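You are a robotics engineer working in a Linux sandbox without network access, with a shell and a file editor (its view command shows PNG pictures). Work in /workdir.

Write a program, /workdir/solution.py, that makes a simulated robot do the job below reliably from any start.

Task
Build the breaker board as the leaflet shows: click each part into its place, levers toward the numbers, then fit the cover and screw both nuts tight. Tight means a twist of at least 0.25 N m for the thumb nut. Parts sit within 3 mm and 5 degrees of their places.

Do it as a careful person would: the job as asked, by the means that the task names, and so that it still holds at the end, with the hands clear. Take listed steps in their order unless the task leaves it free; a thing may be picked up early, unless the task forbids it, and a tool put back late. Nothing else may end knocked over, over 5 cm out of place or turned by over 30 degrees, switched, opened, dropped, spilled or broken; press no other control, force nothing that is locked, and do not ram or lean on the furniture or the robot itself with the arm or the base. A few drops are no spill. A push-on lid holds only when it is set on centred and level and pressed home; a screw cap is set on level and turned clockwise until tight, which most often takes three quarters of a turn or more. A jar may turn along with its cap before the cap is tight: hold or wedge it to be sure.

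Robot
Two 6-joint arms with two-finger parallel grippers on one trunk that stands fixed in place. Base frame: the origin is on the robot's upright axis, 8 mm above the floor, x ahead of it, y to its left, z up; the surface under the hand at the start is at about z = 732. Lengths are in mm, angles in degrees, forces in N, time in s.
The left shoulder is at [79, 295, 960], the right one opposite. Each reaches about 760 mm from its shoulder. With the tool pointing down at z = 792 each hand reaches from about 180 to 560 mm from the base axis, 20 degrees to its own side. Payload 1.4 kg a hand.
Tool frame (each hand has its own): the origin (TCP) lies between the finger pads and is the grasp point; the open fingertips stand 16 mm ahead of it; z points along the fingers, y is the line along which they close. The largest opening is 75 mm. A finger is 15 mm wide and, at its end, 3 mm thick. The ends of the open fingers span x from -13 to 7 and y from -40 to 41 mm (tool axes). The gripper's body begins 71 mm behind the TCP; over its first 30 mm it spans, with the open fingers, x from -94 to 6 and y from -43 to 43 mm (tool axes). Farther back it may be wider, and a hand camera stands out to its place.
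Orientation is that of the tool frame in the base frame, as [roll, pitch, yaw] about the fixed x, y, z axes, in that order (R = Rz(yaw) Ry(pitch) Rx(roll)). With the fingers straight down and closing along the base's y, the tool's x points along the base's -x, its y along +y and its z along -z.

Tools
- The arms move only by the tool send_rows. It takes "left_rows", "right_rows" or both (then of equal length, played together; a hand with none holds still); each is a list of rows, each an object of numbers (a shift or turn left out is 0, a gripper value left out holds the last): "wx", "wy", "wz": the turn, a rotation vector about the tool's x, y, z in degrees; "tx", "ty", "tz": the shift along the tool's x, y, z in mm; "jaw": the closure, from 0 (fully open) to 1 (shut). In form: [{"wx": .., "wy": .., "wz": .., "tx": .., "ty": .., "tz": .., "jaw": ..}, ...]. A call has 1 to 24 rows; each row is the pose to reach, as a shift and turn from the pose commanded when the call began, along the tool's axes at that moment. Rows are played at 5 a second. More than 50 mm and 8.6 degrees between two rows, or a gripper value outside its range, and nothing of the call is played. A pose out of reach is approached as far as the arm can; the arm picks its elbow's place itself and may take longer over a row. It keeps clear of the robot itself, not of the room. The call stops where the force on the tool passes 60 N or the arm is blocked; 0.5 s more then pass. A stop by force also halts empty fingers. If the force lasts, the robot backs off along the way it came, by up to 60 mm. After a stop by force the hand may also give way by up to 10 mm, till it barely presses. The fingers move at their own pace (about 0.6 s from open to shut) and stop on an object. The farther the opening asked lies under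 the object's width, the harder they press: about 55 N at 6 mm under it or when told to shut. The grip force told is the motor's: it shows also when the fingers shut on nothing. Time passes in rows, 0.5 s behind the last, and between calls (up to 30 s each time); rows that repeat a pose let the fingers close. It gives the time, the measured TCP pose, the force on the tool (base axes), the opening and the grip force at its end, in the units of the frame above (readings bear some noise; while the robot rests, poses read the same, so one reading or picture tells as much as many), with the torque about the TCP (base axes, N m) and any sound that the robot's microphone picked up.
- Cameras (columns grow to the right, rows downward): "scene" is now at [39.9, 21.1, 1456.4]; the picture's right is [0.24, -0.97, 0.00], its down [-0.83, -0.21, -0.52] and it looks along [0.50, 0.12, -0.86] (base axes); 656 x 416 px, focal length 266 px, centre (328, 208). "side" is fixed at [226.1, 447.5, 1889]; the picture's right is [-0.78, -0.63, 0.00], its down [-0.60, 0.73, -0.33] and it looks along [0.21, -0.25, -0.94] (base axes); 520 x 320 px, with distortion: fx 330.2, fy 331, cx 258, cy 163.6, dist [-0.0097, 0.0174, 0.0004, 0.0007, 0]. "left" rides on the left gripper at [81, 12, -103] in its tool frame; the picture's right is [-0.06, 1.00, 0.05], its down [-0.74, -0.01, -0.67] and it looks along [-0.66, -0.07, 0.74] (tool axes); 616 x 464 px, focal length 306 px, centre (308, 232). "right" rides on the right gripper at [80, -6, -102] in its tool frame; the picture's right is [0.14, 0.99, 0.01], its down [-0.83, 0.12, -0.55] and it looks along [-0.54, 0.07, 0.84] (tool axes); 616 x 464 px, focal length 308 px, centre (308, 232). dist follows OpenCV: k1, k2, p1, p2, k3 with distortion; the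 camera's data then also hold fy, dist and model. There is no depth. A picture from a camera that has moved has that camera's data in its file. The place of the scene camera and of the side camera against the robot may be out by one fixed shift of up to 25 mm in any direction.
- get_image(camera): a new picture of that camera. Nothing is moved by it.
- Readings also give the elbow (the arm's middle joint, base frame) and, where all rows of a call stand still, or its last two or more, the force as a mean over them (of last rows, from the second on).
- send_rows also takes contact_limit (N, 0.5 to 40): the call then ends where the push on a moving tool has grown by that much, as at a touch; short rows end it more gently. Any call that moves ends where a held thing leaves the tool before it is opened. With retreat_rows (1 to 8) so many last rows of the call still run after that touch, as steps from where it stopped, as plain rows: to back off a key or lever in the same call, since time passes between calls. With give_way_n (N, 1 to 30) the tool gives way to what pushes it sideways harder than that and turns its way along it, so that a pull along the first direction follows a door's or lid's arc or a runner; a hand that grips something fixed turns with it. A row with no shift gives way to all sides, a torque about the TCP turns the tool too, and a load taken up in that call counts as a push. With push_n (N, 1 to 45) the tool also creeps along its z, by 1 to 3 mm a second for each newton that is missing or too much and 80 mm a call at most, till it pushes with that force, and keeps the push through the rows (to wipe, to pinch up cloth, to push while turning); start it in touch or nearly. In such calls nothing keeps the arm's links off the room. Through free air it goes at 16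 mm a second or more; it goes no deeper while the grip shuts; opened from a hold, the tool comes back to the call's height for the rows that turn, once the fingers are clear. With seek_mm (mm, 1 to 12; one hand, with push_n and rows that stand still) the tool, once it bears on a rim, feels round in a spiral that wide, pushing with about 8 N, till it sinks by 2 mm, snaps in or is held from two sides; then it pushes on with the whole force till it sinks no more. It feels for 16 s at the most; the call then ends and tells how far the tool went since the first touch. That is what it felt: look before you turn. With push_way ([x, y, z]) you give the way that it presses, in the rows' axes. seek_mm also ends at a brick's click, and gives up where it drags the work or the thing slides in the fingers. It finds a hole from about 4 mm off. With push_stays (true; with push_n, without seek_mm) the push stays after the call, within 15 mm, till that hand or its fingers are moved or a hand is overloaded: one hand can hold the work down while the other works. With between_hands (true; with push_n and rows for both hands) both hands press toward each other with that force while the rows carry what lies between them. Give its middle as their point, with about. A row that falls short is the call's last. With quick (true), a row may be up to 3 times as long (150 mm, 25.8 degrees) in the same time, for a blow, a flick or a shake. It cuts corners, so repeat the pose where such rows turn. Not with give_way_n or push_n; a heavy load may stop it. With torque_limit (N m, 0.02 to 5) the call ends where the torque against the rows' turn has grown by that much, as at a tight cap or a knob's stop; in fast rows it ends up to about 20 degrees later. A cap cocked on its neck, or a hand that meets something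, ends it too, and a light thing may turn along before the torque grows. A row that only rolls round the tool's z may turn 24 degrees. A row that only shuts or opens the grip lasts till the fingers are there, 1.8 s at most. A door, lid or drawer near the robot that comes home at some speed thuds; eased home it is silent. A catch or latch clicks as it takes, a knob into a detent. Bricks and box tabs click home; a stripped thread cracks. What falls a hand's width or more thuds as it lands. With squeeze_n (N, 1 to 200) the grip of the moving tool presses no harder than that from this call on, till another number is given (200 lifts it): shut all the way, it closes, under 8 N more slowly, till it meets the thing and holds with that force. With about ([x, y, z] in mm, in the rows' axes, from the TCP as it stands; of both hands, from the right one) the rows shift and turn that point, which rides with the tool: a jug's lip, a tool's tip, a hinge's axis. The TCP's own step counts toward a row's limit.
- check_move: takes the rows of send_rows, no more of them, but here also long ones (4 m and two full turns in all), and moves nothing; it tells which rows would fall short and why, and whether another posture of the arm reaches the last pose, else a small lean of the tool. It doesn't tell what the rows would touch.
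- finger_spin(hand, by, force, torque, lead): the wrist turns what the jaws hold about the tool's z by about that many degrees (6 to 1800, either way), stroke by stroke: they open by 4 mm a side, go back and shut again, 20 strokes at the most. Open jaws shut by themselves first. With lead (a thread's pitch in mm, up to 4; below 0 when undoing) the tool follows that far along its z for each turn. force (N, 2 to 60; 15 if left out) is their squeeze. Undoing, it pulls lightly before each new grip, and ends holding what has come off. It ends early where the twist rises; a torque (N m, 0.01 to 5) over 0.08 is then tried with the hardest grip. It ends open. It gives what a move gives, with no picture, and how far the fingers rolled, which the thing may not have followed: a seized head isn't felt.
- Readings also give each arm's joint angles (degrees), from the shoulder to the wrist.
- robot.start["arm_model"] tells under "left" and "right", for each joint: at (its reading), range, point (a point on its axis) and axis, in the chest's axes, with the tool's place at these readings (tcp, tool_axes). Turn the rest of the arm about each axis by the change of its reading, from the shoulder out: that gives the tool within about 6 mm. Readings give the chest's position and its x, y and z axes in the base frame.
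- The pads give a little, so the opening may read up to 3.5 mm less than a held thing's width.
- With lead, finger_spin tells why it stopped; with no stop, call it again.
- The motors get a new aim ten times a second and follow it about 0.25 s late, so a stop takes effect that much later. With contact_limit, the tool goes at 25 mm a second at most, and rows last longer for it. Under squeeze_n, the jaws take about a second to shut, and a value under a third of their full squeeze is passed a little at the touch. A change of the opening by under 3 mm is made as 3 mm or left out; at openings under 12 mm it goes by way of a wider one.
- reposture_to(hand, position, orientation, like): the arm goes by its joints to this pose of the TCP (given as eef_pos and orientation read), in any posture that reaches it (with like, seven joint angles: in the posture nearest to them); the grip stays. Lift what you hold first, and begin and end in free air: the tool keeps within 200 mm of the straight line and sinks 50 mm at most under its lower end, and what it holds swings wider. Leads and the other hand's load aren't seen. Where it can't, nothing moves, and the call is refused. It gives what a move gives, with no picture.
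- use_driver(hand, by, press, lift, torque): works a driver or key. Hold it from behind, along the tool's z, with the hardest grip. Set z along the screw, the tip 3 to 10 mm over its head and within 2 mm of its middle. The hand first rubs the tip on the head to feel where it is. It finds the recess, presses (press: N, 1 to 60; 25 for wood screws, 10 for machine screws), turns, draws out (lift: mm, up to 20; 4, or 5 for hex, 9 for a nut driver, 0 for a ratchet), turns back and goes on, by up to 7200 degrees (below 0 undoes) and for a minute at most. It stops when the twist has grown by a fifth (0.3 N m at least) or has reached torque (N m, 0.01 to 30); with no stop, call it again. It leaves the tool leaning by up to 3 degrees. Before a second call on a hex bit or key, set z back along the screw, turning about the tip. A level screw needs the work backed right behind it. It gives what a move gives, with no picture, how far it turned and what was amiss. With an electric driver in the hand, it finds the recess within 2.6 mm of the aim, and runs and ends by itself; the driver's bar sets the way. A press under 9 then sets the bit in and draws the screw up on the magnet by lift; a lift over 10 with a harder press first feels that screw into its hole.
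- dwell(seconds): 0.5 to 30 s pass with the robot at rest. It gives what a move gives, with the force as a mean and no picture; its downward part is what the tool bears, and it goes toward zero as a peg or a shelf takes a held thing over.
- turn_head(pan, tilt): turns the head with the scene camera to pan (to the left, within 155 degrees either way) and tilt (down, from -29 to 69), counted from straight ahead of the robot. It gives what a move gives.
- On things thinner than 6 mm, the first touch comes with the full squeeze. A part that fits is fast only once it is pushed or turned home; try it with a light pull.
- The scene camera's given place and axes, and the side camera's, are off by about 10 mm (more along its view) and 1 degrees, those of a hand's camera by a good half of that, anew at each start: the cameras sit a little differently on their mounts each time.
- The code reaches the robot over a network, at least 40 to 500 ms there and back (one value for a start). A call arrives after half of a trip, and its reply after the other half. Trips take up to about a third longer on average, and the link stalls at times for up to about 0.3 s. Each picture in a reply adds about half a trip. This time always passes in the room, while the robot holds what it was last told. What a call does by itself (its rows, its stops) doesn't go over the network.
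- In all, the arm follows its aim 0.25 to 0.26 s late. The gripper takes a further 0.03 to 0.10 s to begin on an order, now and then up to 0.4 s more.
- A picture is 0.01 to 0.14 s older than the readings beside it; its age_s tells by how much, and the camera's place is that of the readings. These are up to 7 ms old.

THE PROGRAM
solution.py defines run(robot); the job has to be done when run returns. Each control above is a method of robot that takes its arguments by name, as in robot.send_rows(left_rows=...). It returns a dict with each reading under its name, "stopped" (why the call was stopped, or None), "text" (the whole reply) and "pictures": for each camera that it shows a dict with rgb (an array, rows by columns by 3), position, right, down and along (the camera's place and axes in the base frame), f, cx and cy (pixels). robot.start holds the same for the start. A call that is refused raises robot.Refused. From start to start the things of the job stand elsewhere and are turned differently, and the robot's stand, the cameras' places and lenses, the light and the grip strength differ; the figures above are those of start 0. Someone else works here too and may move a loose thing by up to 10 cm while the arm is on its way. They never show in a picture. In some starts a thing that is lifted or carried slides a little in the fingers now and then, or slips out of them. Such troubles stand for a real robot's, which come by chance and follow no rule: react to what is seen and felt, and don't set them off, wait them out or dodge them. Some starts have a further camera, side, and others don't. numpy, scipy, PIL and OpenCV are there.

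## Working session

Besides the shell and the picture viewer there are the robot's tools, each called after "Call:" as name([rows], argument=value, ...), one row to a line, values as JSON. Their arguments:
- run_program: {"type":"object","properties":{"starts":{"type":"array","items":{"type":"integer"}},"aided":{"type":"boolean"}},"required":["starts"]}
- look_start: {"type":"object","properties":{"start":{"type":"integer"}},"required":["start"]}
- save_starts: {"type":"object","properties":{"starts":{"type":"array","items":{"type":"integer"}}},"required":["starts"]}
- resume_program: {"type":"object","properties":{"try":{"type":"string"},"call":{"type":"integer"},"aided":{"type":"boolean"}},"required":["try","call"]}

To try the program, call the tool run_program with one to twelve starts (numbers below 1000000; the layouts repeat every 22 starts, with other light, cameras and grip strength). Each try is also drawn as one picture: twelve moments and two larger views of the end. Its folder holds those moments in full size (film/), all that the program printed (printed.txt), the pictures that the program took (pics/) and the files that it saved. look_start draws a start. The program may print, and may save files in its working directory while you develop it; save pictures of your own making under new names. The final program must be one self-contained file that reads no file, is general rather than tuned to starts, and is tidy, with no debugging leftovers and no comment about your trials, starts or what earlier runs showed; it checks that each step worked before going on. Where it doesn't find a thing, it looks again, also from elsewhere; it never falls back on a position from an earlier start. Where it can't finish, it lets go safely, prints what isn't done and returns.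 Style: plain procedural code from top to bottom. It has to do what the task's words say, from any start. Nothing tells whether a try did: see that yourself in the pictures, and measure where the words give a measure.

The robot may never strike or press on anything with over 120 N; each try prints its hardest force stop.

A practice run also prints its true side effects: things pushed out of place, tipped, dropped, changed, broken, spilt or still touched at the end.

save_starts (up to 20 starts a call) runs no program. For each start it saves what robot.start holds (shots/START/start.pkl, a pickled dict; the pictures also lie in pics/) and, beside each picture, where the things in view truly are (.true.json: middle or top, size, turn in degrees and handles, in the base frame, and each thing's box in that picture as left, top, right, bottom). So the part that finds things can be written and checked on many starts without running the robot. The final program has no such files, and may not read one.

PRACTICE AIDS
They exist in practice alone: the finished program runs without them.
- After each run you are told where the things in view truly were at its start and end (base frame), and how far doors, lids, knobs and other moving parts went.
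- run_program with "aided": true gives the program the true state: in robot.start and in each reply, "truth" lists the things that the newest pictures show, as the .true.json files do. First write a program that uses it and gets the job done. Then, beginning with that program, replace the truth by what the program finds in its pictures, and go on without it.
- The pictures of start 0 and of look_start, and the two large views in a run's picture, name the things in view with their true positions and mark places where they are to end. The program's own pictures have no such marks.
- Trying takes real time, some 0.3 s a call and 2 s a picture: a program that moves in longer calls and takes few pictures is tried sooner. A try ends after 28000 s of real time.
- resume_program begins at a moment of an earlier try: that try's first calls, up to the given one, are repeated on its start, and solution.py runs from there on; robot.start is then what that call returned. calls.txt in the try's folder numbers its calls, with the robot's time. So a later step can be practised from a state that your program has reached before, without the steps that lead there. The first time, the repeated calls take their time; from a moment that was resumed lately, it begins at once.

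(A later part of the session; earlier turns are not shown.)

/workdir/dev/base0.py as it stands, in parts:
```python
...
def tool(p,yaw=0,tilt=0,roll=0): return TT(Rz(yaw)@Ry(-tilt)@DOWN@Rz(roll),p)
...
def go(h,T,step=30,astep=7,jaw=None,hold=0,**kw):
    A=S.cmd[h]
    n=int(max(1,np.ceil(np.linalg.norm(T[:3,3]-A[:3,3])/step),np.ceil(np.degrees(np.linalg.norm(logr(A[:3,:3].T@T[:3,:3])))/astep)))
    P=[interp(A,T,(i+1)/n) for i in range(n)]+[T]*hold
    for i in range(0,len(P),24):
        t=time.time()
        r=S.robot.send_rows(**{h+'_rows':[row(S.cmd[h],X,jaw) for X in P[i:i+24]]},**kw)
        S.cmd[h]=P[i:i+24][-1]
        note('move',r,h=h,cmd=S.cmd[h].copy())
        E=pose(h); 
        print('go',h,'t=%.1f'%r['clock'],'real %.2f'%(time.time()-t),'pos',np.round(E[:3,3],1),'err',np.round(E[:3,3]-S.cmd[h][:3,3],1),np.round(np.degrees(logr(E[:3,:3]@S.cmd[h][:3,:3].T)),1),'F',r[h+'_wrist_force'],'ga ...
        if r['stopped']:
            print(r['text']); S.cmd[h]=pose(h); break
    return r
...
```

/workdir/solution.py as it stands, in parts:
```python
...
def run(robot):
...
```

View /workdir/v/a.png

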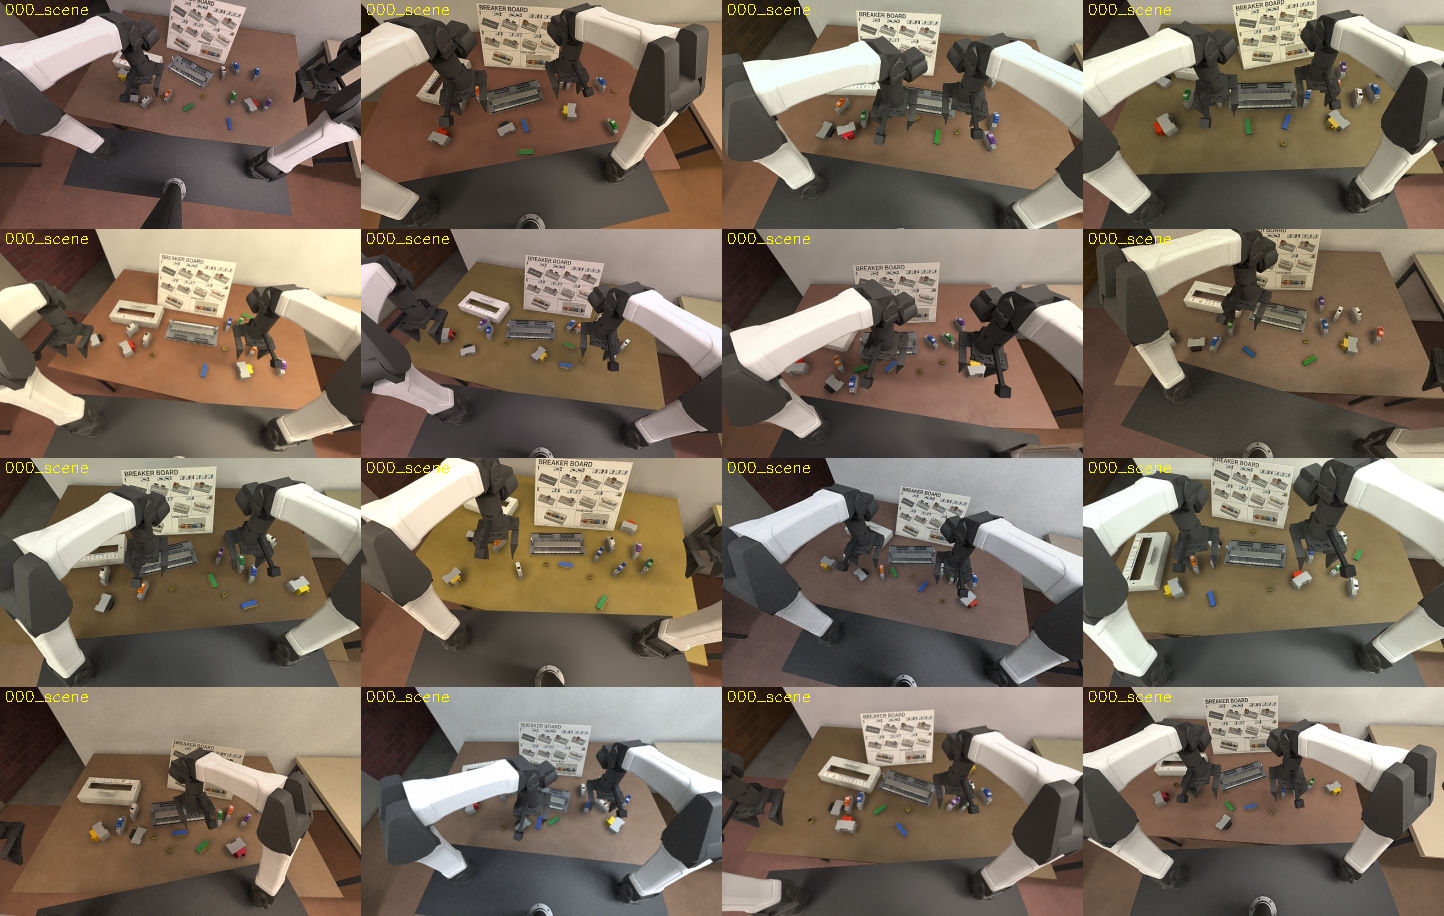

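```bash
cd /workdir; cat > src/10_geometry.py <<'EOF'
"""Builds the breaker board: bars, modules, cover and thumb nuts, in the leaflet's order.

Lengths are in mm and angles in degrees. A pose is a 4 x 4 matrix; a twist is a small
change of a pose in its own axes (three shifts, three turns).
"""
from types import SimpleNamespace as Record

import cv2
import numpy as np
from scipy.spatial.transform import Rotation

S = Record()
HANDS = ('left', 'right')
OTHER = {'left': 'right', 'right': 'left'}
SIDE = {'left': 1, 'right': -1}


# ---------------------------------------------------------------- poses

def turn(vector):
    return cv2.Rodrigues(np.radians(np.asarray(vector, float)))[0]


def pose(place=(0, 0, 0), axes=np.eye(3)):
    T = np.eye(4)
    T[:3, :3], T[:3, 3] = axes, place
    return T


def shift(x, y, z):
    return pose((x, y, z))


def rot(axis, angle):
    """Turn about x, y or z (0, 1, 2); an array of angles gives an array of poses."""
    angle = np.radians(angle)
    i, j = (axis + 1) % 3, (axis + 2) % 3
    T = np.zeros(np.shape(angle) + (4, 4))
    T[..., axis, axis] = T[..., 3, 3] = 1
    T[..., i, i] = T[..., j, j] = np.cos(angle)
    T[..., j, i] = np.sin(angle)
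    T[..., i, j] = -T[..., j, i]
    return T


def inv(T):
    return np.linalg.inv(T)


def nudge(change):
    return pose(change[:3], turn(change[3:6]))


def twist(T):
    return np.r_[T[:3, 3], Rotation.from_matrix(T[:3, :3]).as_rotvec(degrees=True)]


def carry(T, points):
    return points @ np.swapaxes(T[..., :3, :3], -1, -2) + (T[..., None, :3, 3] if T.ndim > 2 else T[:3, 3])


def adjoint(T):
    """Takes a twist in the frame T into the frame that T is given in."""
    A = np.zeros((6, 6))
    A[:3, :3] = A[3:, 3:] = T[:3, :3]
    A[:3, 3:] = np.radians(np.cross(T[:3, 3], T[:3, :3].T).T)
    return A


def between(A, B, part):
    return pose(A[:3, 3] + part * (B[:3, 3] - A[:3, 3]), A[:3, :3] @ turn(part * twist(inv(A) @ B)[3:]))


def size(v):
    return np.linalg.norm(v, axis=-1)


def unit(v):
    return v / (size(v)[..., None] + 1e-12)


def ramp(x, zero, one):
    return np.clip((x - zero) / (one - zero), 0, 1)


def wrap(angle):
    return (angle + 180) % 360 - 180


def bearing(v):
    return np.degrees(np.arctan2(v[..., 1], v[..., 0]))


def corners(low, high):
    return np.array([[x, y, z] for x in (low[0], high[0]) for y in (low[1], high[1]) for z in (low[2], high[2])], float)


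# ---------------------------------------------------------------- arms

UPPER_ARM, FOREARM, WRIST, TOOL = 264.0, (245.0, 60.0), 74.0, (44.0, 0.0, 166.3)
FLANGE = rot(1, 90)
SHOULDER = {hand: np.array([60.0, 300.0 * SIDE[hand], 960.0]) for hand in HANDS}


def links(hand, q):
    """Frames of the six joints and of the tool; q is swing, shoulder, elbow, pitch, yaw, roll."""
    q = np.asarray(q, float)
    steps = ((SHOULDER[hand], 2), ((20, 0, 0), 1), ((0, 0, UPPER_ARM), 1),
             ((FOREARM[0], 0, FOREARM[1]), 1), ((WRIST, 0, 0), 2), ((0, 0, 0), 0))
    T, frames = np.eye(4), []
    for i, (place, axis) in enumerate(steps):
        T = T @ pose(place) @ rot(axis, q[..., i])
        frames.append(T)
    return frames + [T @ (FLANGE @ pose(TOOL))]


def forward(hand, q):
    return links(hand, q)[-1]


def inverse(hand, T):
    """Joint angles for tool poses; NaN where they are out of reach."""
    wrist = T[..., :3, 3] - T[..., :3, :3] @ np.array(TOOL) - SHOULDER[hand]
    swing = bearing(wrist)
    A = rot(2, -swing) @ T @ FLANGE.T
    pitch = np.arctan2(-A[..., 2, 0], A[..., 0, 0])
    x = size(wrist[..., :2]) - 20 - WRIST * np.cos(pitch)
    z = wrist[..., 2] + WRIST * np.sin(pitch)
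    span, fore = np.hypot(x, z), np.hypot(*FOREARM)
    with np.errstate(invalid='ignore'):
        shoulder = np.arctan2(x, z) - np.arccos((span ** 2 + UPPER_ARM ** 2 - fore ** 2) / (2 * span * UPPER_ARM))
        elbow = np.arccos((span ** 2 - UPPER_ARM ** 2 - fore ** 2) / (2 * UPPER_ARM * fore)) - np.arctan2(*FOREARM)
    rest = [shoulder, elbow, pitch - shoulder - elbow, np.arcsin(np.clip(A[..., 1, 0], -1, 1)),
            np.arctan2(-A[..., 1, 2], A[..., 1, 1])]
    return np.stack([swing] + [np.degrees(angle) for angle in rest], -1)


def jacobian(hand, q):
    """The tool's twist for one degree of each joint."""
    frames = links(hand, q)
    back = inv(frames[-1])
    return np.stack([adjoint(back @ frames[i])[:, 3 + axis] for i, axis in enumerate((2, 1, 1, 1, 2, 0))], 1)


EOF
cat > src/20_shapes.py <<'EOF'
# ---------------------------------------------------------------- shapes

PAINTS = ('table', 'grey', 'white', 'slate', 'steel', 'black', 'brass',
          'red', 'orange', 'yellow', 'green', 'blue', 'purple')
ROUND = -1


def solid_edges(index, low, high, bevel, spacing):
    """Rows of: place, direction, the two faces' normals, rounding and solid, along each edge."""
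    rows, axes = [], np.eye(3)
    flat = high[2] - low[2] < 0.3
    if bevel == ROUND:
        middle, radius = (low + high) / 2, (high[0] - low[0]) / 2
        for angle in np.linspace(0, 2 * np.pi, 24 if radius > 8 else 12, endpoint=False):
            out = np.array([np.cos(angle), np.sin(angle), 0])
            for z, up in ((high[2], 1), (low[2], -1))[:1 if flat else 2]:
                rows.append(np.r_[middle[:2] + radius * out[:2], z, np.cross(axes[2], out), out, up * axes[2], 0, index])
        for z in np.arange(low[2] + 2, high[2] - 1, 2.5):
            for way in (1, -1):
                rows.append(np.r_[middle[:2], z, way * axes[2], np.zeros(6), radius, index])
        return rows
    for k in range(3):
        i, j = (k + 1) % 3, (k + 2) % 3
        length = high[k] - low[k] - 2 * bevel
        count = 0 if length < 2.9 else int(np.ceil(min(length / spacing, 7.1 * np.sqrt(length) / spacing) - 0.013))
        for a, b in ((-1, -1), (-1, 1), (1, -1), (1, 1)):
            if flat and (a * axes[i] + b * axes[j])[2] < 0:
                continue
            for n in range(count):
                place = np.zeros(3)
                place[k] = low[k] + bevel + length * (n + 0.5) / count
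                place[i] = high[i] - bevel if a > 0 else low[i] + bevel
                place[j] = high[j] - bevel if b > 0 else low[j] + bevel
                rows.append(np.r_[place, axes[k], a * axes[i], b * axes[j], bevel, index])
    return rows


def make_shape(solids, spacing=3.0):
    """Solids are boxes (paint, x0, x1, y0, y1, z0, z1, bevel) or, with ROUND, upright cylinders."""
    numbers = np.array([solid[1:] for solid in solids], float)
    ends = np.sort(numbers[:, :6].reshape(-1, 3, 2))
    low, high, bevel = ends[..., 0], ends[..., 1], numbers[:, 6]
    edges = np.array([row for i in range(len(solids)) for row in solid_edges(i, low[i], high[i], bevel[i], spacing)])
    hulls = [edges[(edges[:, 13] == i) & (edges[:, 12] == 0), :3] if bevel[i] == ROUND else corners(low[i], high[i])
             for i in range(len(solids))]
    return Record(low=low, high=high, round=np.flatnonzero(bevel == ROUND), edges=edges, hulls=hulls,
                  paint=np.array([PAINTS.index(solid[0]) for solid in solids]),
                  box=corners(low.min(0), high.max(0)), middle=(low.min(0) + high.max(0)) / 2)


def cast(shape, eye, rays):
    """First hits of rays in the shape's frame: distance in ray lengths, solid (-1: none) and face."""
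    rays = np.where(np.abs(rays) < 1e-9, 1e-9, rays)
    near, far = [], []
    for k in range(3):
        a = (shape.low[:, k] - eye[k]) / rays[:, k, None]
        b = (shape.high[:, k] - eye[k]) / rays[:, k, None]
        near.append(np.minimum(a, b))
        far.append(np.maximum(a, b))
    for i in shape.round:
        start = eye[:2] - (shape.low[i, :2] + shape.high[i, :2]) / 2
        a, b = (rays[:, :2] ** 2).sum(1), rays[:, :2] @ start
        root = b * b - a * (start @ start - (shape.high[i, 0] - shape.low[i, 0]) ** 2 / 4)
        root = np.sign(root) * np.sqrt(np.abs(root))
        near[0][:, i] = near[1][:, i] = (-b - root) / a
        far[0][:, i] = far[1][:, i] = (-b + root) / a
    enter = np.maximum(np.maximum(near[0], near[1]), near[2])
    enter[(enter > np.minimum(np.minimum(far[0], far[1]), far[2])) | (enter < 0)] = 1e6
    solid, each = enter.argmin(1), np.arange(len(rays))
    distance = enter[each, solid]
    return distance, np.where(distance < 1e6, solid, -1), np.argmax([n[each, solid] for n in near], 0)


EOF
cat > src/30_vision.py <<'EOF'
# ---------------------------------------------------------------- pictures

def make_view(picture, white):
    """A picture with its colour cast taken out, and the camera's data."""
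    rgb = cv2.GaussianBlur(picture['rgb'].astype(np.float32), (0, 0), 0.6)
    burnt = ramp(rgb.min(2, keepdims=True), 205, 245)
    rgb = (rgb / (white * (1 - burnt) + burnt)).astype(np.float32)
    hue, saturation, value = cv2.split(cv2.cvtColor(cv2.GaussianBlur(rgb, (0, 0), 0.6), cv2.COLOR_RGB2HSV))
    axes = np.c_[picture['right'], picture['down'], picture['along']]
    return Record(rgb=rgb, hue=hue, saturation=saturation * value / (value + 4), value=value, maps={},
                  told=pose(picture['position'], Rotation.from_matrix(axes).as_matrix()), f=picture['f'],
                  centre=np.array([picture['cx'], picture['cy']]) - 0.5, free=np.ones(value.shape, np.float32),
                  table=(30.0, 0.38, 110.0))


def project(view, points):
    return view.f * points[..., :2] / np.maximum(points[..., 2:], 5) + view.centre


def sample(image, pixels):
    pixels = np.asarray(pixels, np.float32)
    grid = pixels if pixels.ndim == 3 else pixels[None]
    out = cv2.remap(image, np.ascontiguousarray(grid), None, cv2.INTER_LINEAR)
    return out if pixels.ndim == 3 else out[0]


def fill(image, pixels, value):
    hull = cv2.convexHull(np.round(np.clip(pixels, -4000, 4000) * 16).astype(np.int32))
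    cv2.fillConvexPoly(image, hull, value, cv2.LINE_8, 4)


def learn_table(view, where):
    chosen = (where > 0) & (np.abs(wrap(view.hue - 32)) < 35) & (view.saturation > 0.12)
    if chosen.sum() > 500:
        hue, saturation, value = (layer[chosen][::7] for layer in (view.hue, view.saturation, view.value))
        view.table = (float(np.median(wrap(hue))), float(np.median(saturation)), float(np.median(value)))
    view.maps = {}


def likeness(view, paint):
    """How well each pixel fits a paint, from 0 to 1."""
    if paint in view.maps:
        return view.maps[paint]
    name, sat = PAINTS[paint], view.saturation
    table_hue, table_sat, table_value = view.table
    light = view.value / table_value

    def tint(hue, width, pale, full):
        return ramp(np.abs(wrap(view.hue - hue)), width + 7, width) * ramp(sat, pale, full)

    strong = max(table_sat + 0.08, 0.46)
    plain = ramp(sat * ramp(np.abs(wrap(view.hue - table_hue)), 90, 40), 0.75 * table_sat, 0.35 * table_sat)
    plain = plain * ramp(sat, 0.40, 0.24)
    if name == 'table':
        out = tint(table_hue, 22, 0.35 * table_sat, 0.75 * table_sat) * ramp(sat, table_sat + 0.3, table_sat + 0.14)
    elif name == 'grey':
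        out = plain * ramp(light, 0.42, 0.65)
    elif name == 'white':
        out = plain * ramp(light, 0.5, 1.35)
    elif name == 'slate':
        out = plain * ramp(light, 0.3, 0.6)
    elif name == 'steel':
        out = plain * ramp(light, 0.25, 0.5)
    elif name == 'black':
        out = ramp(light, 0.75, 0.4) * ramp(sat * light, 0.17, 0.08)
    elif name == 'brass':
        out = tint(43, 15, table_sat + 0.07, table_sat + 0.22)
    else:
        out = tint(*{'red': (0, 15, strong, strong + 0.14), 'orange': (22, 8, strong, strong + 0.16),
                     'yellow': (49, 11, strong, strong + 0.16), 'green': (132, 30, 0.22, 0.4),
                     'blue': (222, 17, 0.3, 0.48), 'purple': (272, 19, 0.24, 0.4)}[name])
    view.maps[paint] = out.astype(np.float32)
    return view.maps[paint]


def soft_likeness(view, paint, blur):
    if (paint, blur) not in view.maps:
        width = (2 * blur + 1,) * 2
        view.maps[paint, blur] = cv2.blur(cv2.blur(likeness(view, paint), width), width)
    return view.maps[paint, blur]


def visible_edges(view, shape, T, others=(), masked=True):
    """The shape's edges that show at the pose T in the camera's frame; others may hide them."""
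    E = shape.edges
    eye = inv(T)[:3, 3] / S.scale
    sight = unit(E[:, :3] - eye)
    first, second = (sight * E[:, 6:9]).sum(1) < 0, (sight * E[:, 9:12]).sum(1) < 0
    rows = np.flatnonzero(first | second | ~E[:, 6:9].any(1))
    E, sight, crease = E[rows], sight[rows], (first & second)[rows]
    outward = unit(E[:, 6:9] + E[:, 9:12])
    across = unit(np.cross(E[:, 3:6], sight))
    across *= np.where((across * outward).sum(1) < 0, -1, 1)[:, None]
    X = E[:, :3] + E[:, 12:13] * np.where(crease[:, None], outward, across)
    aside = across * (0.2 + 0.45 * E[:, 12:13])
    depth, solid, face = (a.reshape(2, -1) for a in cast(shape, eye, np.r_[X - aside, X + aside] - eye))
    depth = (depth - 1) * size(X - eye)
    paint = np.where(solid < 0, 0, shape.paint[solid])
    slack = 1.5 + 1.5 * E[:, 12]
    keep = (solid == E[:, 13]).any(0) & (depth.min(0) > -slack) & (solid[0] >= 0)
    keep &= (paint[0] != paint[1]) | (face[0] != face[1]) | (np.abs(depth[0] - depth[1]) > 4 * slack)
    keep &= ~(crease & (solid[0] == solid[1]) & (E[:, 12] > 0.7))
    Y = carry(T, X * S.scale)
    pixel = project(view, Y)
    keep &= (Y[:, 2] > 30) & (np.abs(pixel - view.centre) < view.centre - 3).all(1)
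    if masked:
        keep &= sample(view.free, pixel) > 0.99
    for other, place in others:
        if keep.any():
            back = inv(place)
            keep[keep] = cast(other, back[:3, 3] / S.scale, Y[keep] @ back[:3, :3].T / S.scale)[0] > 0.995
    X, Y, pixel = X[keep] * S.scale, Y[keep], pixel[keep]
    normal = across[keep] @ T[:3, :3].T
    slope = across[keep] * (view.f / Y[:, 2] / size(normal[:, :2]))[:, None]
    return Record(rows=rows[keep], X=X, Y=Y, pixel=pixel, normal=unit(normal[:, :2]), paint=paint[:, keep],
                  J=np.c_[slope, np.radians(np.cross(X, slope))])


def edge_points(view, edges, reach):
    """For each edge, its three likeliest offsets in pixels and how much each counts."""
    steps = np.arange(-reach - 2, reach + 2.01, 0.5)
    grid = edges.pixel[:, None] + steps[:, None] * edges.normal[:, None]
    along = edges.normal[:, None, ::-1] * [1, -1]
    colour = sum(sample(view.rgb, grid + k * along) for k in (-1, 0, 1)) / 3
    rise = size(colour[:, 2:] - colour[:, :-2])
    fit = np.zeros((2,) + grid.shape[:2])
    for paint in np.unique(edges.paint):
        rows = (edges.paint == paint).any(0)
        values = sample(likeness(view, paint), grid[rows])
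        for side in (0, 1):
            fit[side, edges.paint[side] == paint] = values[edges.paint[side, rows] == paint]
    outside = edges.paint[1] == 0
    fit[1, outside] = np.maximum(fit[1, outside], 1 - 0.7 * fit[0, outside])
    before, peak, after = rise[:, 2:-4], rise[:, 3:-3], rise[:, 4:-2]
    value = colour.mean(2)
    contrast = peak / (value[:, 4:-4] + 25)
    worth = ramp(contrast, 0.015, 0.09) * (0.2 + 0.8 * fit[0, :, :-8]) * (0.2 + 0.8 * fit[1, :, 8:])
    shade = np.select([edges.paint == PAINTS.index('black'), edges.paint == PAINTS.index('white')], [-1, 1])
    wrong = (shade[1] - shade[0])[:, None] * (value[:, 5:-3] - value[:, 3:-5]) < 0
    worth *= np.where(wrong, np.where(outside[:, None], 0.6, 0.05), 1) * (peak >= before) * (peak > after)
    worth *= sample(view.free, grid[:, 4:-4]) > 0.99
    offset = steps[4:-4] + np.clip(0.25 * (before - after) / np.minimum(before - 2 * peak + after, -1e-6), -0.3, 0.3)
    best = np.argsort(-worth * (1 - 0.4 * np.abs(offset) / reach), 1)[:, :3]
    return np.take_along_axis(offset, best, 1), np.take_along_axis(worth, best, 1)


def rough_fit(view, shape, T, doubt, others=()):
    """Searches the poses that the doubt (a twist's covariance) allows for the best match of paints."""
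    values, vectors = np.linalg.eigh(doubt)
    root = vectors * np.sqrt(np.maximum(values, 1e-12))
    tries = S.random.normal(size=(1200, 6)) * 1.25
    tries[0] = 0
    best, blur = np.zeros(6), None
    for _ in range(6):
        now = T @ nudge(root @ best)
        edges = visible_edges(view, shape, now, others, masked=False)
        rows = np.flatnonzero(edges.paint[0] != edges.paint[1])
        if len(rows) < 8:
            break
        rows = S.random.permutation(rows)[:150]
        X, Y, normal, paints = edges.X[rows], edges.Y[rows], edges.normal[rows], edges.paint[:, rows]
        if blur is None:
            blur = min(np.median(size(edges.J @ root)) / 2.5, np.ptp(edges.pixel, axis=0).min() / 8, 7)
        width = int(max(1, round(blur)))
        moves = [project(view, carry(now @ nudge(0.01 * way), X)) - edges.pixel[rows] for way in root.T]
        pixel = (project(view, Y) + np.tensordot(tries - best, 100 * np.array(moves), 1)).astype(np.float32)
        gain = np.zeros(pixel.shape[:2], np.float32)
        for paint in np.unique(paints):
            use = (paints == paint).any(0)
            step = (normal[use] * (width + 0.7) * np.where(paints[0, use] == paint, -1, 1)[:, None]).astype(np.float32)
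            image = soft_likeness(view, paint, width)
            gain[:, use] += sample(image, pixel[:, use] + step) - sample(image, pixel[:, use] - step)
        free = sample(view.free, pixel)
        score = (gain * free + 0.15 * (1 - free)).mean(1) - 0.004 * (tries ** 2).sum(1)
        elite = tries[np.argsort(-score)[:25]]
        best = elite[0]
        spread = np.linalg.cholesky(np.cov(elite.T) + 1e-5 * np.eye(6))
        tries = elite[S.random.integers(0, 25, 400) ** 2 // 25] + 0.6 * S.random.normal(size=(400, 6)) @ spread.T
        tries[0] = best
        blur *= 0.65
    return T @ nudge(root @ best)


def fine_fit(view, shape, T, expected, doubt, others=()):
    """Draws the shape's edges onto the picture's. Gives the pose, what the edges tell and how many agree."""
    prior = inv(doubt + 1e-8 * np.eye(6))
    for reach, widths in ((5, (3.0, 2.2, 1.6, 1.2)), (3, (1.2, 0.9, 0.7, 0.7))):
        edges = visible_edges(view, shape, T, others)
        if len(edges.rows) < 10:
            return None
        offsets, worth = edge_points(view, edges, reach)
        each, step, off = np.arange(len(offsets)), np.zeros(6), twist(inv(expected) @ T)
        trust = 4 / (1 + len(each) / 60)
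        for width in widths:
            miss = offsets - (edges.J @ step)[:, None]
            weights = worth / (1 + (miss / width) ** 2) ** 2
            choice = weights.argmax(1)
            weight, offset = weights[each, choice], offsets[each, choice]
            H, g = trust * (edges.J.T * weight) @ edges.J, trust * edges.J.T @ (weight * offset)
            step = np.linalg.solve(H + prior, g - prior @ off)
        T = T @ nudge(step)
    miss = offset - edges.J @ step
    agree = ramp(worth[each, choice], 0.05, 0.4) * ramp(np.abs(miss), 1.6, 0.7)
    telling = np.where(edges.paint[0] != edges.paint[1], 1, 0.3)
    off = twist(inv(expected) @ T)
    return Record(T=T, H=H, g=g - H @ step, match=agree @ telling / telling.sum(), count=telling.sum(),
                  strain=off @ prior @ off, edges=edges, miss=miss, weight=weight)


def fit_shape(view, shape, T, doubt, others=(), good=0.7):
    """The best fit near the pose T in the camera's frame, or None where too little shows."""
    fits = [fine_fit(view, shape, T, T, doubt, others)]
    for _ in range(2):
        if fits[-1] is not None and fits[-1].match > good:
            break
        fits.append(fine_fit(view, shape, rough_fit(view, shape, T, doubt, others), T, doubt, others))
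        good -= 0.1
    fits = [fit for fit in fits if fit is not None]
    return max(fits, key=lambda fit: fit.match * fit.count / (fit.count + 10) - 0.002 * fit.strain, default=None)


EOF
cat > dev/par.py <<'EOF'
# parametric shapes for offline dimension fitting
PAR=dict(pt=4,ry=-12.5,rw=17.5,rl=123,rh=11.5,dt=.6,d0=19,d1=39,dh=12,sx=60,sy=52,sl=35.5,sw=6.5,st=3,sh=9,by=70,bt=1,bl=140,bh=9,ux=135,ur=5,uh=53,ur2=3,n0=-65,n1=-54,nl=120,
 w1=8.85,w2=18.85,fy=18,fh=8,mh=44,ny=22.5,nh=64,nw=0,l0=-13,l1=-8,lw=4,lh=73,k0=-15,k1=-1,kw=3,a0=6,a1=17,aw=1.5,
 bw=6,bhh=18,bL=35,cL=33,cw=4,ch=26,
 vh=54,wx=121,wy=23,vy=-12.5,hx=42,h0=31,h1=43,hh=68,vr=3.8,vt=3,s0=-44,s1=-40,
 nr=12,nth=15)
def shapes(p):
    g=type('P',(),p); out={}
    s=[('slate',-150,150,-75,75,0,g.pt,0),('steel',-g.rl,g.rl,g.ry-g.rw,g.ry+g.rw,g.pt,g.rh,0),('white',-g.nl,g.nl,g.n0,g.n1,g.pt,g.pt+.1,0)]
    for k in(-1,1):
        s+=[('black',x-g.dt,x+g.dt,g.ry+k*g.d0,g.ry+k*g.d1,g.pt,g.dh,0) for x in(-120,-80,-40,-20,0,20,40,60,80,100,120)]
        s+=[('black',-g.bl,g.bl,k*g.by-g.bt,k*g.by+g.bt,g.pt,g.bh,0)]
        s+=[('steel',k*g.ux-r,k*g.ux+r,g.ry-r,g.ry+r,a,b,-1) for r,a,b in((g.ur,g.pt,g.uh),(g.ur2,g.uh,71))]
        for j in(-1,1):
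            s+=[('black',k*g.sx-g.sl,k*g.sx+g.sl,g.sy+j*g.sw,g.sy+j*(g.sw+g.st),g.pt,g.sh,0),('black',k*g.sx+j*g.sl,k*g.sx+j*(g.sl+g.st),g.sy-g.sw-g.st,g.sy+g.sw+g.st,g.pt,g.sh,0)]
    out['plate']=(s,5.)
    for n,c,w in(('main','red',g.w2),('leakage','yellow',g.w2),('surge','purple',g.w1),('stove','orange',g.w1),('geyser','green',g.w1),('plug','blue',g.w1),('light','white',g.w1),('blank','black',g.w1)):
        s=[('grey',-w,w,-40,40,g.fh,g.mh,0),('grey',-w,w,-40,-g.fy,0,g.fh,.6),('grey',-w,w,g.fy,40,0,g.fh,.6),(c,-w+g.nw,w-g.nw,-g.ny,g.ny,g.mh,g.nh,1.5)]
        if n!='blank': s+=[('black' if n=='light' else c,-w+g.lw,w-g.lw,g.l0,g.l1,g.nh,g.lh,1),('black',-w+g.kw,w-g.kw,g.k0,g.k1,g.nh,g.nh+.1,0),('white',-w+g.aw,w-g.aw,g.a0,g.a1,g.nh,g.nh+.1,0)]
        out[n]=(s,3.)
    for n,c in(('neutral','blue'),('earth','green')): out[n]=([(c,-g.bL,g.bL,-g.bw,g.bw,0,g.bhh,.6),('brass',-g.cL,g.cL,-g.cw,g.cw,g.bhh,g.ch,0)],2.5)
    t=g.vh-g.vt
    s=[('white',-150,150,g.vy+g.wy,75,t,g.vh,0),('white',-150,150,-75,g.vy-g.wy,t,g.vh,0),('white',-g.hx,g.hx,g.h0,g.h1,g.vh,g.hh,1.5)]
    for k in(-1,1):
        s+=[('white',k*g.wx,k*150,g.vy-g.wy,g.vy+g.wy,t,g.vh,0),('white',-150,150,k*72,k*75,0,t,0),('white',k*147,k*150,-72,72,0,t,0),('black',k*g.ux-g.vr,k*g.ux+g.vr,g.vy-g.vr,g.vy+g.vr,g.vh,g.vh+.1,-1)]
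    for c,a,b in(('red',0,2),('yellow',2,4),('purple',4,5),('orange',5,6),('green',6,7),('blue',7,8),('blue',8,9),('black',11,12)): s+=[(c,-119.2+20*a,-120.8+20*b,g.s0,g.s1,g.vh,g.vh+.1,0)]
    out['cover']=(s,4.)
    out['nut']=([('brass',-g.nr,g.nr,-g.nr,g.nr,0,g.nth,-1),('black',-2.7,2.7,-2.7,2.7,g.nth,g.nth+.1,-1)],3.)
    return out
KIND={'breaker board back plate':'plate','breaker board cover':'cover','main switch':'main','earth leakage unit':'leakage','surge arrester':'surge','stove circuit breaker':'stove','geyser circuit breaker':'geyser','plug circuit breaker':'plug','light circuit breaker':'light','blanking module':'blank','neutral bar':'neutral','earth bar':'earth','thumb nut':'nut'}
EOF
cat > dev/off0.py <<'EOF'
import pickle,sys,time,glob
sys.path.insert(0,'/workdir/dev')
for f in ('10_geometry','20_shapes','30_vision'): exec(open(f'/workdir/src/{f}.py').read())
from par import *
from base0 import joints
np.set_printoptions(precision=2,suppress=True,linewidth=170)
S.random=np.random.default_rng(0)
def truth_poses(t,sh,z0):
    out=[]
    for R in ([np.eye(4)] if t['tilt']<10 else [rot(0,90),rot(0,-90)] if 'bar' in t['name'] else [rot(2,a)@rot(1,b) for a in(0,90,180,270) for b in(90,-90)]):
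        T=rot(2,t['yaw'])@R;T[:3,3]=t['centre']-T[:3,:3]@sh.middle*S.scale;T[2,3]+=z0-carry(T,sh.box*S.scale)[:,2].min();out.append(T)
    return out
def hand_view(p):
    w=np.median(p['rgb'][440:,150:450].reshape(-1,3),0);v=make_view(p,w/w.mean());return v
def draw(v,fits,k=2):
    im=cv2.resize(np.clip(v.rgb[...,::-1]*(.6+.4*v.free[...,None])*1.2,0,255).astype('u1'),None,fx=k,fy=k,interpolation=cv2.INTER_CUBIC)
    for f in fits:
        for p,m,w in zip(f.edges.pixel,f.miss,f.weight): cv2.circle(im,tuple(np.int32(((p+.5)*k-.5)*16)),12,(0,255,0) if w>.15 else (0,0,255),-1,16,4)
    return im
def grip_mask(v,Tc,gap):
    C=inv(Tc)
    for k in(-1,1):
        for P in ([[9,-2,14],[-7,-2,14],[9,5,14],[-7,5,14],[9,-2,-62],[-85,-2,-62],[9,26,-62],[-85,26,-62]],[[9,-2,-50],[-98,-2,-45],[9,30,-55],[-98,30,-45],[9,30,-75],[-98,30,-75],[9,-2,-75]]):
            P=np.array(P,float);P[:,1]=k*(P[:,1]+gap/2);fill(v.free,project(v,carry(C,P)),0)
    fill(v.free,project(v,carry(C,corners([-96,-50,-90],[9,50,-58]))),0)
    v.free=cv2.erode(v.free,np.ones((17,17)))
def load(run):
    A=pickle.load(open(f'/workdir/runs/{run}/log.pkl','rb'));th=A[0]['r']['truth'];S.scale=th[0]['size'][0]/300
    V=[]
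    for i,e in enumerate([e for e in A if e['kind']=='shot']):
        if e['cam']=='scene' or e['name']=='jaw': continue
        v=hand_view(e['pic']);v.i=i;v.hand=e['cam'];v.name=e['name'];r=e['last'];v.truth=e['r']['truth']
        v.tool=pose(r[v.hand+'_eef_pos'],Rotation.from_euler('xyz',r[v.hand+'_orientation'],degrees=True).as_matrix());v.q=inverse(v.hand,v.tool);v.r=r
        grip_mask(v,inv(v.tool)@v.told,75);learn_table(v,v.free);V.append(v)
    return V,th
EOF
cat > /tmp/a.py <<'EOF'
exec(open('/workdir/dev/off0.py').read())
SH={k:make_shape(*v) for k,v in shapes(PAR).items()};print({k:len(v.edges) for k,v in SH.items()})
res={};ims=[]
for run in('006_start4','006_start3'):
  V,th=load(run);z0=th[0]['foot_top_z'][0]
  for v in V:
    o='';fits=[];t0=time.time()
    for t in v.truth:
        k=KIND[t['name']];sh=SH[k];c=carry(inv(v.told),np.array(t['centre']))
        if c[2]<40 or size(c)>(400 if k in('plate','cover') else 330) or (k not in('plate','cover') and sample(v.free,project(v,c)[None])[0]<.5): continue
        best=None
        for n,T in enumerate(truth_poses(t,sh,z0)):
            A=adjoint(inv(T)@v.tool@shift(-44,0,-120));D=A@np.diag([6,6,6,2.5,2.5,2.5])**2@A.T
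            if t['tilt']>10 and 'bar' not in t['name'] and (run,k) in res.get('n',{}) and n!=res['n'][run,k]: continue
            f=fit_shape(v,sh,inv(v.told)@T,D)
            if f and f.count>25 and (best is None or f.match>best.match): best=f;best.n=n;best.W=T
        if best:
            if best.match>.6 and best.count>70: res.setdefault('n',{})[run,k]=best.n
            o+=' %s%d:%.2f/%d'%(k,best.n,best.match,best.count);fits.append(best);res.setdefault(run,[]).append((v.i,k,best.T,best.W,best.match,best.count))
    if v.i%3==0:print(v.i,'%.1fs'%(time.time()-t0),o)
    if (run[-1],v.i) in(('4',15),('4',29),('3',18),('3',46)): ims.append(draw(v,fits,1.2)[::-1,::-1])
    v.maps={}
print(res['n'])
pickle.dump(res,open('/tmp/res.pkl','wb'))
cv2.imwrite('v/a.png',np.vstack([np.hstack(ims[:2]),np.hstack(ims[2:])]))
EOF
time python3 /tmp/a.py
```

```text
{'plate': 1598, 'main': 620, 'leakage': 620, 'surge': 452, 'stove': 452, 'geyser': 452, 'plug': 452, 'light': 452, 'blank': 388, 'neutral': 272, 'earth': 272, 'cover': 1400, 'nut': 70}
15 0.1s  plate0:0.62/624
18 0.4s  plate0:0.75/766 plug0:0.66/104 neutral0:0.58/130
21 0.9s  plug0:0.73/108 light0:0.77/91 blank5:0.78/115 neutral0:0.67/129
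24 1.2s  plate0:0.62/94 leakage5:0.76/235 plug0:0.71/181 blank5:0.88/130
27 0.0s  leakage5:0.76/173 blank5:0.91/145
30 0.4s  plate0:0.66/422 plug0:0.79/155 light0:0.72/72 blank5:0.90/130 neutral0:0.65/54
33 0.1s  plug0:0.83/166 light0:0.86/131 blank5:0.98/82
36 0.2s  plate0:0.69/404 leakage5:0.73/172 light0:0.74/139 blank5:0.91/129
39 0.4s  plate0:0.67/373 neutral0:0.58/130 nut0:0.35/49
42 0.5s  plate0:0.78/311 neutral0:0.59/115 earth0:0.74/125 nut0:0.41/49
45 0.3s  neutral0:0.61/87 earth0:0.62/95 nut0:0.35/49
48 0.5s  plate0:0.58/256 stove0:0.80/98 geyser0:0.79/167 plug0:0.74/176 earth0:0.66/118 nut0:0.12/49
51 0.1s  light0:0.85/155
54 0.4s  plug0:0.79/171 earth0:0.75/111 nut0:0.12/49
57 0.3s  plug0:0.72/120 light0:0.68/79 earth0:0.80/111 nut0:0.37/49
9 0.1s  plate0:0.62/528
12 0.2s  plate0:0.66/769 cover0:0.80/33
15 0.1s  neutral0:0.02/44
18 0.2s  cover0:0.81/316 stove0:0.94/39
21 0.2s  cover0:0.81/222 blank5:0.87/127
24 0.3s  plate0:0.67/150 cover0:0.79/301 stove0:0.71/73
27 0.1s  leakage5:0.76/91 blank5:0.92/131
30 0.1s  leakage5:0.89/174
33 0.1s  leakage5:0.87/178
36 0.1s  leakage5:0.79/128
39 0.1s  leakage5:0.86/155
42 0.1s  leakage5:0.84/159
45 0.2s  plate0:0.73/621 plug0:0.73/147 light0:0.68/61
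48 0.2s  main5:0.85/139 plug0:0.71/123 light0:0.71/146
51 0.5s  geyser0:0.73/165 plug0:0.68/132 light0:0.57/116 earth0:0.43/111 nut0:0.90/49
54 0.3s  plate0:0.62/278 geyser0:0.67/128 plug0:0.69/103 nut0:0.53/35
57 0.2s  light0:0.83/157 earth0:0.77/101
60 0.2s  earth0:0.55/92
63 0.2s  geyser0:0.64/157 plug0:0.72/123 plug0:0.72/178 nut0:0.75/49
{('006_start4', 'plate'): 0, ('006_start4', 'neutral'): 0, ('006_start4', 'plug'): 0, ('006_start4', 'earth'): 0, ('006_start4', 'geyser'): 0, ('006_start4', 'light'): 0, ('006_start4', 'blank'): 5, ('006_start4', 'cover'): 0, ('006_start4', 'leakage'): 5, ('006_start4', 'stove'): 0, ('006_start3', 'plate'): 0, ('006_start3', 'cover'): 0, ('006_start3', 'stove'): 0, ('006_start3', 'blank'): 5, ('006_start3', 'leakage'): 5, ('006_start3', 'plug'): 0, ('006_start3', 'main'): 5, ('006_start3', 'geyser'): 0, ('006_start3', 'light'): 0, ('006_start3', 'earth'): 0}
real	0m32.228s
user	0m57.955s
sys	0m1.104s
```

View /workdir/v/a.png

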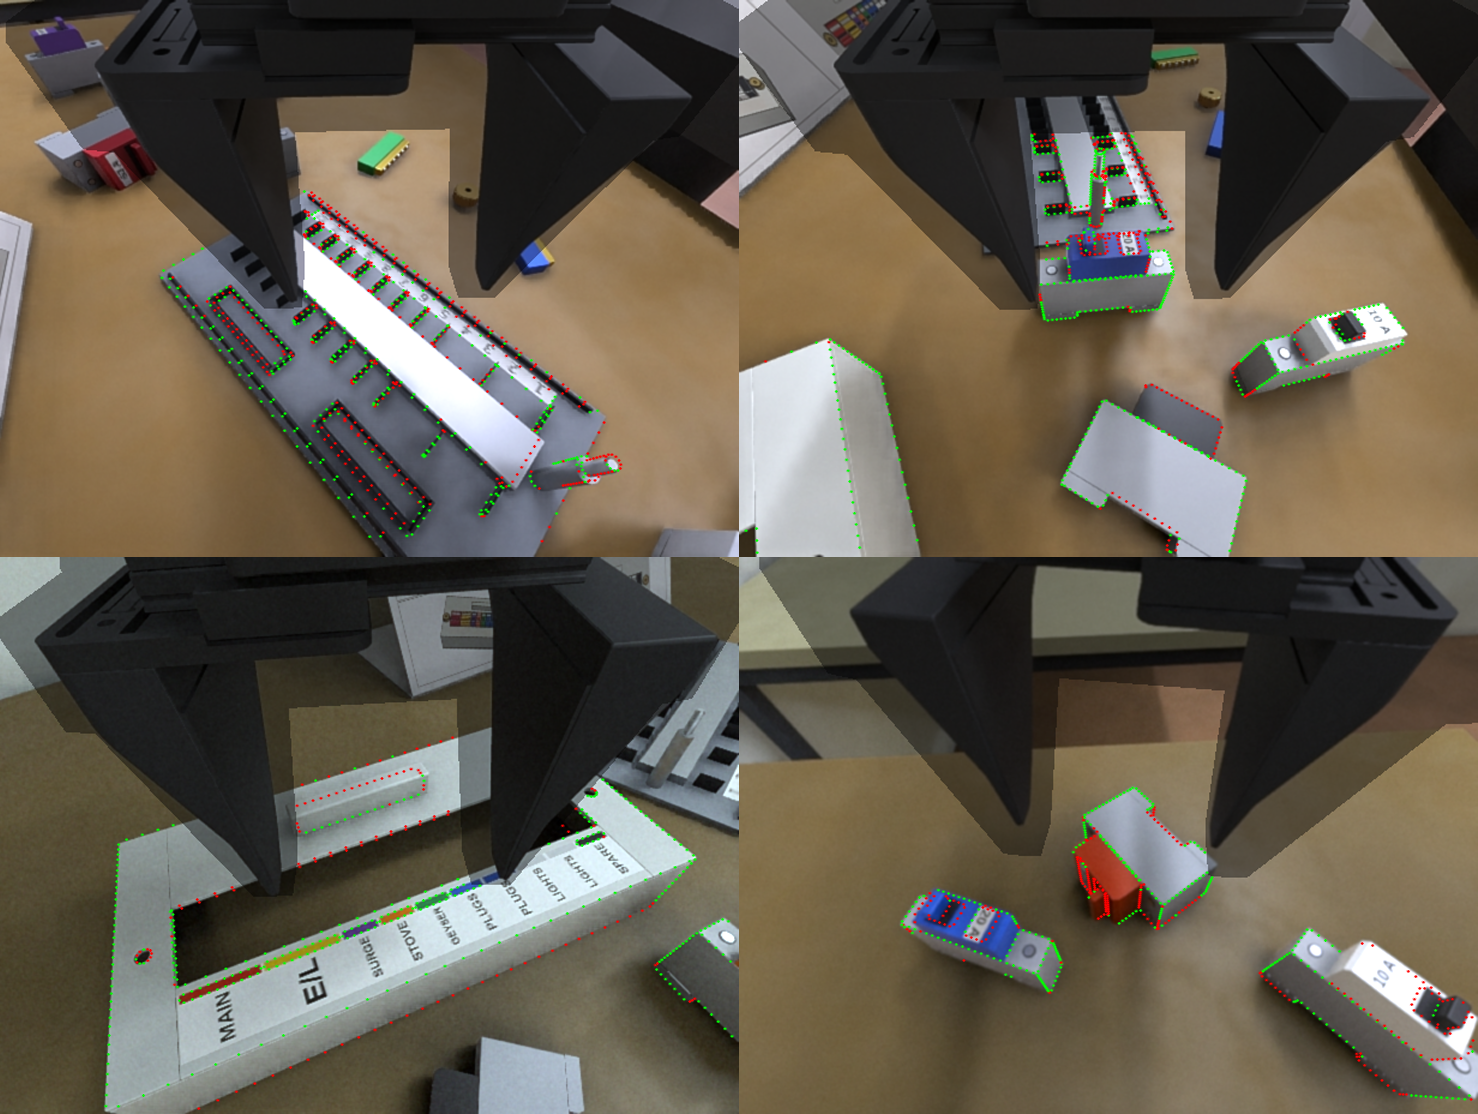

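```bash
cd /workdir; cat > dev/dims.py <<'EOF'
exec(open('/workdir/dev/off0.py').read())
import json
res=pickle.load(open('/tmp/res.pkl','rb'));P=dict(PAR);P.update(json.loads(sys.argv[1]) if len(sys.argv)>1 else {})
obs=[]
for run in('006_start4','006_start3'):
    V,th=load(run);V={v.i:v for v in V}
    for i,k,T,W,m,c in res[run]:
        if (m>.55 and c>(300 if k=='plate' else 90)) or (k=='nut' and m>.3):
            A=adjoint(inv(W)@V[i].tool@shift(-44,0,-120));obs.append([V[i],k,T,inv(V[i].told)@W,A@np.diag([6,6,6,2.5,2.5,2.5])**2@A.T,S.scale,run])
names=[n for n in P if n not in('bL','nth','lh','hh')]
for it in range(9):
    SH={k:make_shape(*v) for k,v in shapes(P).items()};base=shapes(P);D={k:{} for k in SH}
    for j,n in enumerate(names):
        for k,v in shapes(dict(P,**{n:P[n]+1e-5})).items():
            if v!=base[k]:
                E=make_shape(*v).edges
                if E.shape==SH[k].edges.shape: D[k][j]=(E-SH[k].edges)/1e-5
    HH=np.eye(len(names))*.5;gg=np.zeros(len(names));ms={}
    for o in obs:
        v,k,T,T0,C,S.scale,run=o;f=fine_fit(v,SH[k],T,T0,C)
        if not f: continue
        o[2]=f.T;ms.setdefault(k,[]).append(f.match);e=visible_edges(v,SH[k],f.T);off,w=edge_points(v,e,5);v.maps={}
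        w=w/(1+(off/max(.8,4*.7**it))**2)**2;c=w.argmax(1);w=w[np.arange(len(c)),c];r=off[np.arange(len(c)),c]
        B=np.zeros((len(r),len(names)))
        for j,d in D[k].items(): B[:,j]=((e.J[:,:3]*d[e.rows,:3]).sum(1)+size(e.J[:,:3])*d[e.rows,12])*S.scale
        A=(e.J.T*w)@e.J+inv(C);X=(e.J.T*w)@B;K=np.linalg.solve(A,X)
        HH+=(B.T*w)@B-X.T@K;gg+=B.T@(w*r)-K.T@(e.J.T@(w*r)-inv(C)@twist(inv(T0)@f.T))
    d=np.linalg.solve(HH,gg)
    for n,x in zip(names,d): P[n]+=x*1.3
print({k:round(float(np.mean(v)),2) for k,v in ms.items()});print(json.dumps({k:round(float(v),2) for k,v in P.items()}))
json.dump(P,open('/tmp/P.json','w'))
pickle.dump([(o[6],o[0].i,o[0].hand,o[0].q,o[0].tool,o[0].told,o[0].r[o[0].hand+'_wrist_force'],o[0].r[o[0].hand+'_torque'],o[1],o[2],o[3],(setattr(S,'scale',o[5]),fine_fit(o[0],SH[o[1]],o[2],o[3],o[4]).H,o[0].maps.clear())[1]) for o in obs],open('/tmp/obs.pkl','wb'))
ims=[]
for key in(('4',15,'plate'),('4',31,'plug'),('4',28,'leakage'),('4',39,'neutral'),('3',18,'cover'),('4',32,'light')):
  for v,k,T,T0,C,S.scale,run in obs:
    if (run[-1],v.i,k)==key:
        f=fine_fit(v,SH[k],T,T0,C);im=draw(v,[f],4);a=np.maximum(0,f.edges.pixel.min(0)*4-20).astype(int);b=(f.edges.pixel.max(0)*4+20).astype(int);im=im[a[1]:b[1],a[0]:b[0]][::-1,::-1];ims.append(im);break
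r=lambda im,w,h:cv2.resize(im,(w,h),interpolation=cv2.INTER_AREA)
cv2.imwrite('/workdir/v/a.png',np.vstack([np.hstack([r(ims[0],800,600),r(ims[4],600,600)]),np.hstack([r(ims[i],350,350) for i in(1,2,3,5)])]))
EOF
export OMP_NUM_THREADS=1 OPENBLAS_NUM_THREADS=1; time python3 dev/dims.py
```

```text
{'plate': 0.85, 'neutral': 0.77, 'plug': 0.86, 'earth': 0.89, 'nut': 0.57, 'geyser': 0.83, 'light': 0.88, 'blank': 0.9, 'cover': 0.91, 'leakage': 0.91, 'stove': 0.84, 'main': 0.88}
{"pt": 6.09, "ry": -12.91, "rw": 17.56, "rl": 126.58, "rh": 12.43, "dt": 0.46, "d0": 22.01, "d1": 38.01, "dh": 17.35, "sx": 60.1, "sy": 49.22, "sl": 35.58, "sw": 6.47, "st": 2.85, "sh": 10.02, "by": 69.57, "bt": 2.52, "bl": 140.14, "bh": 8.29, "ux": 136.09, "ur": 5.47, "uh": 53.18, "ur2": 2.46, "n0": -66.47, "n1": -55.29, "nl": 120.28, "w1": 8.84, "w2": 18.75, "fy": 17.87, "fh": 6.35, "mh": 43.96, "ny": 22.83, "nh": 64.62, "nw": -0.52, "l0": -13.88, "l1": -8.02, "lw": 2.98, "lh": 73.0, "k0": -14.97, "k1": -2.97, "kw": 1.93, "a0": 6.79, "a1": 15.37, "aw": 0.41, "bw": 5.76, "bhh": 20.04, "bL": 35.0, "cL": 32.02, "cw": 3.64, "ch": 27.97, "vh": 49.62, "wx": 120.88, "wy": 23.53, "vy": -12.0, "hx": 44.88, "h0": 30.19, "h1": 43.23, "hh": 68.0, "vr": 3.69, "vt": 2.58, "s0": -44.24, "s1": -40.04, "nr": 11.45, "nth": 15.0}
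real	1m4.176s
user	1m3.211s
sys	0m0.973s
```

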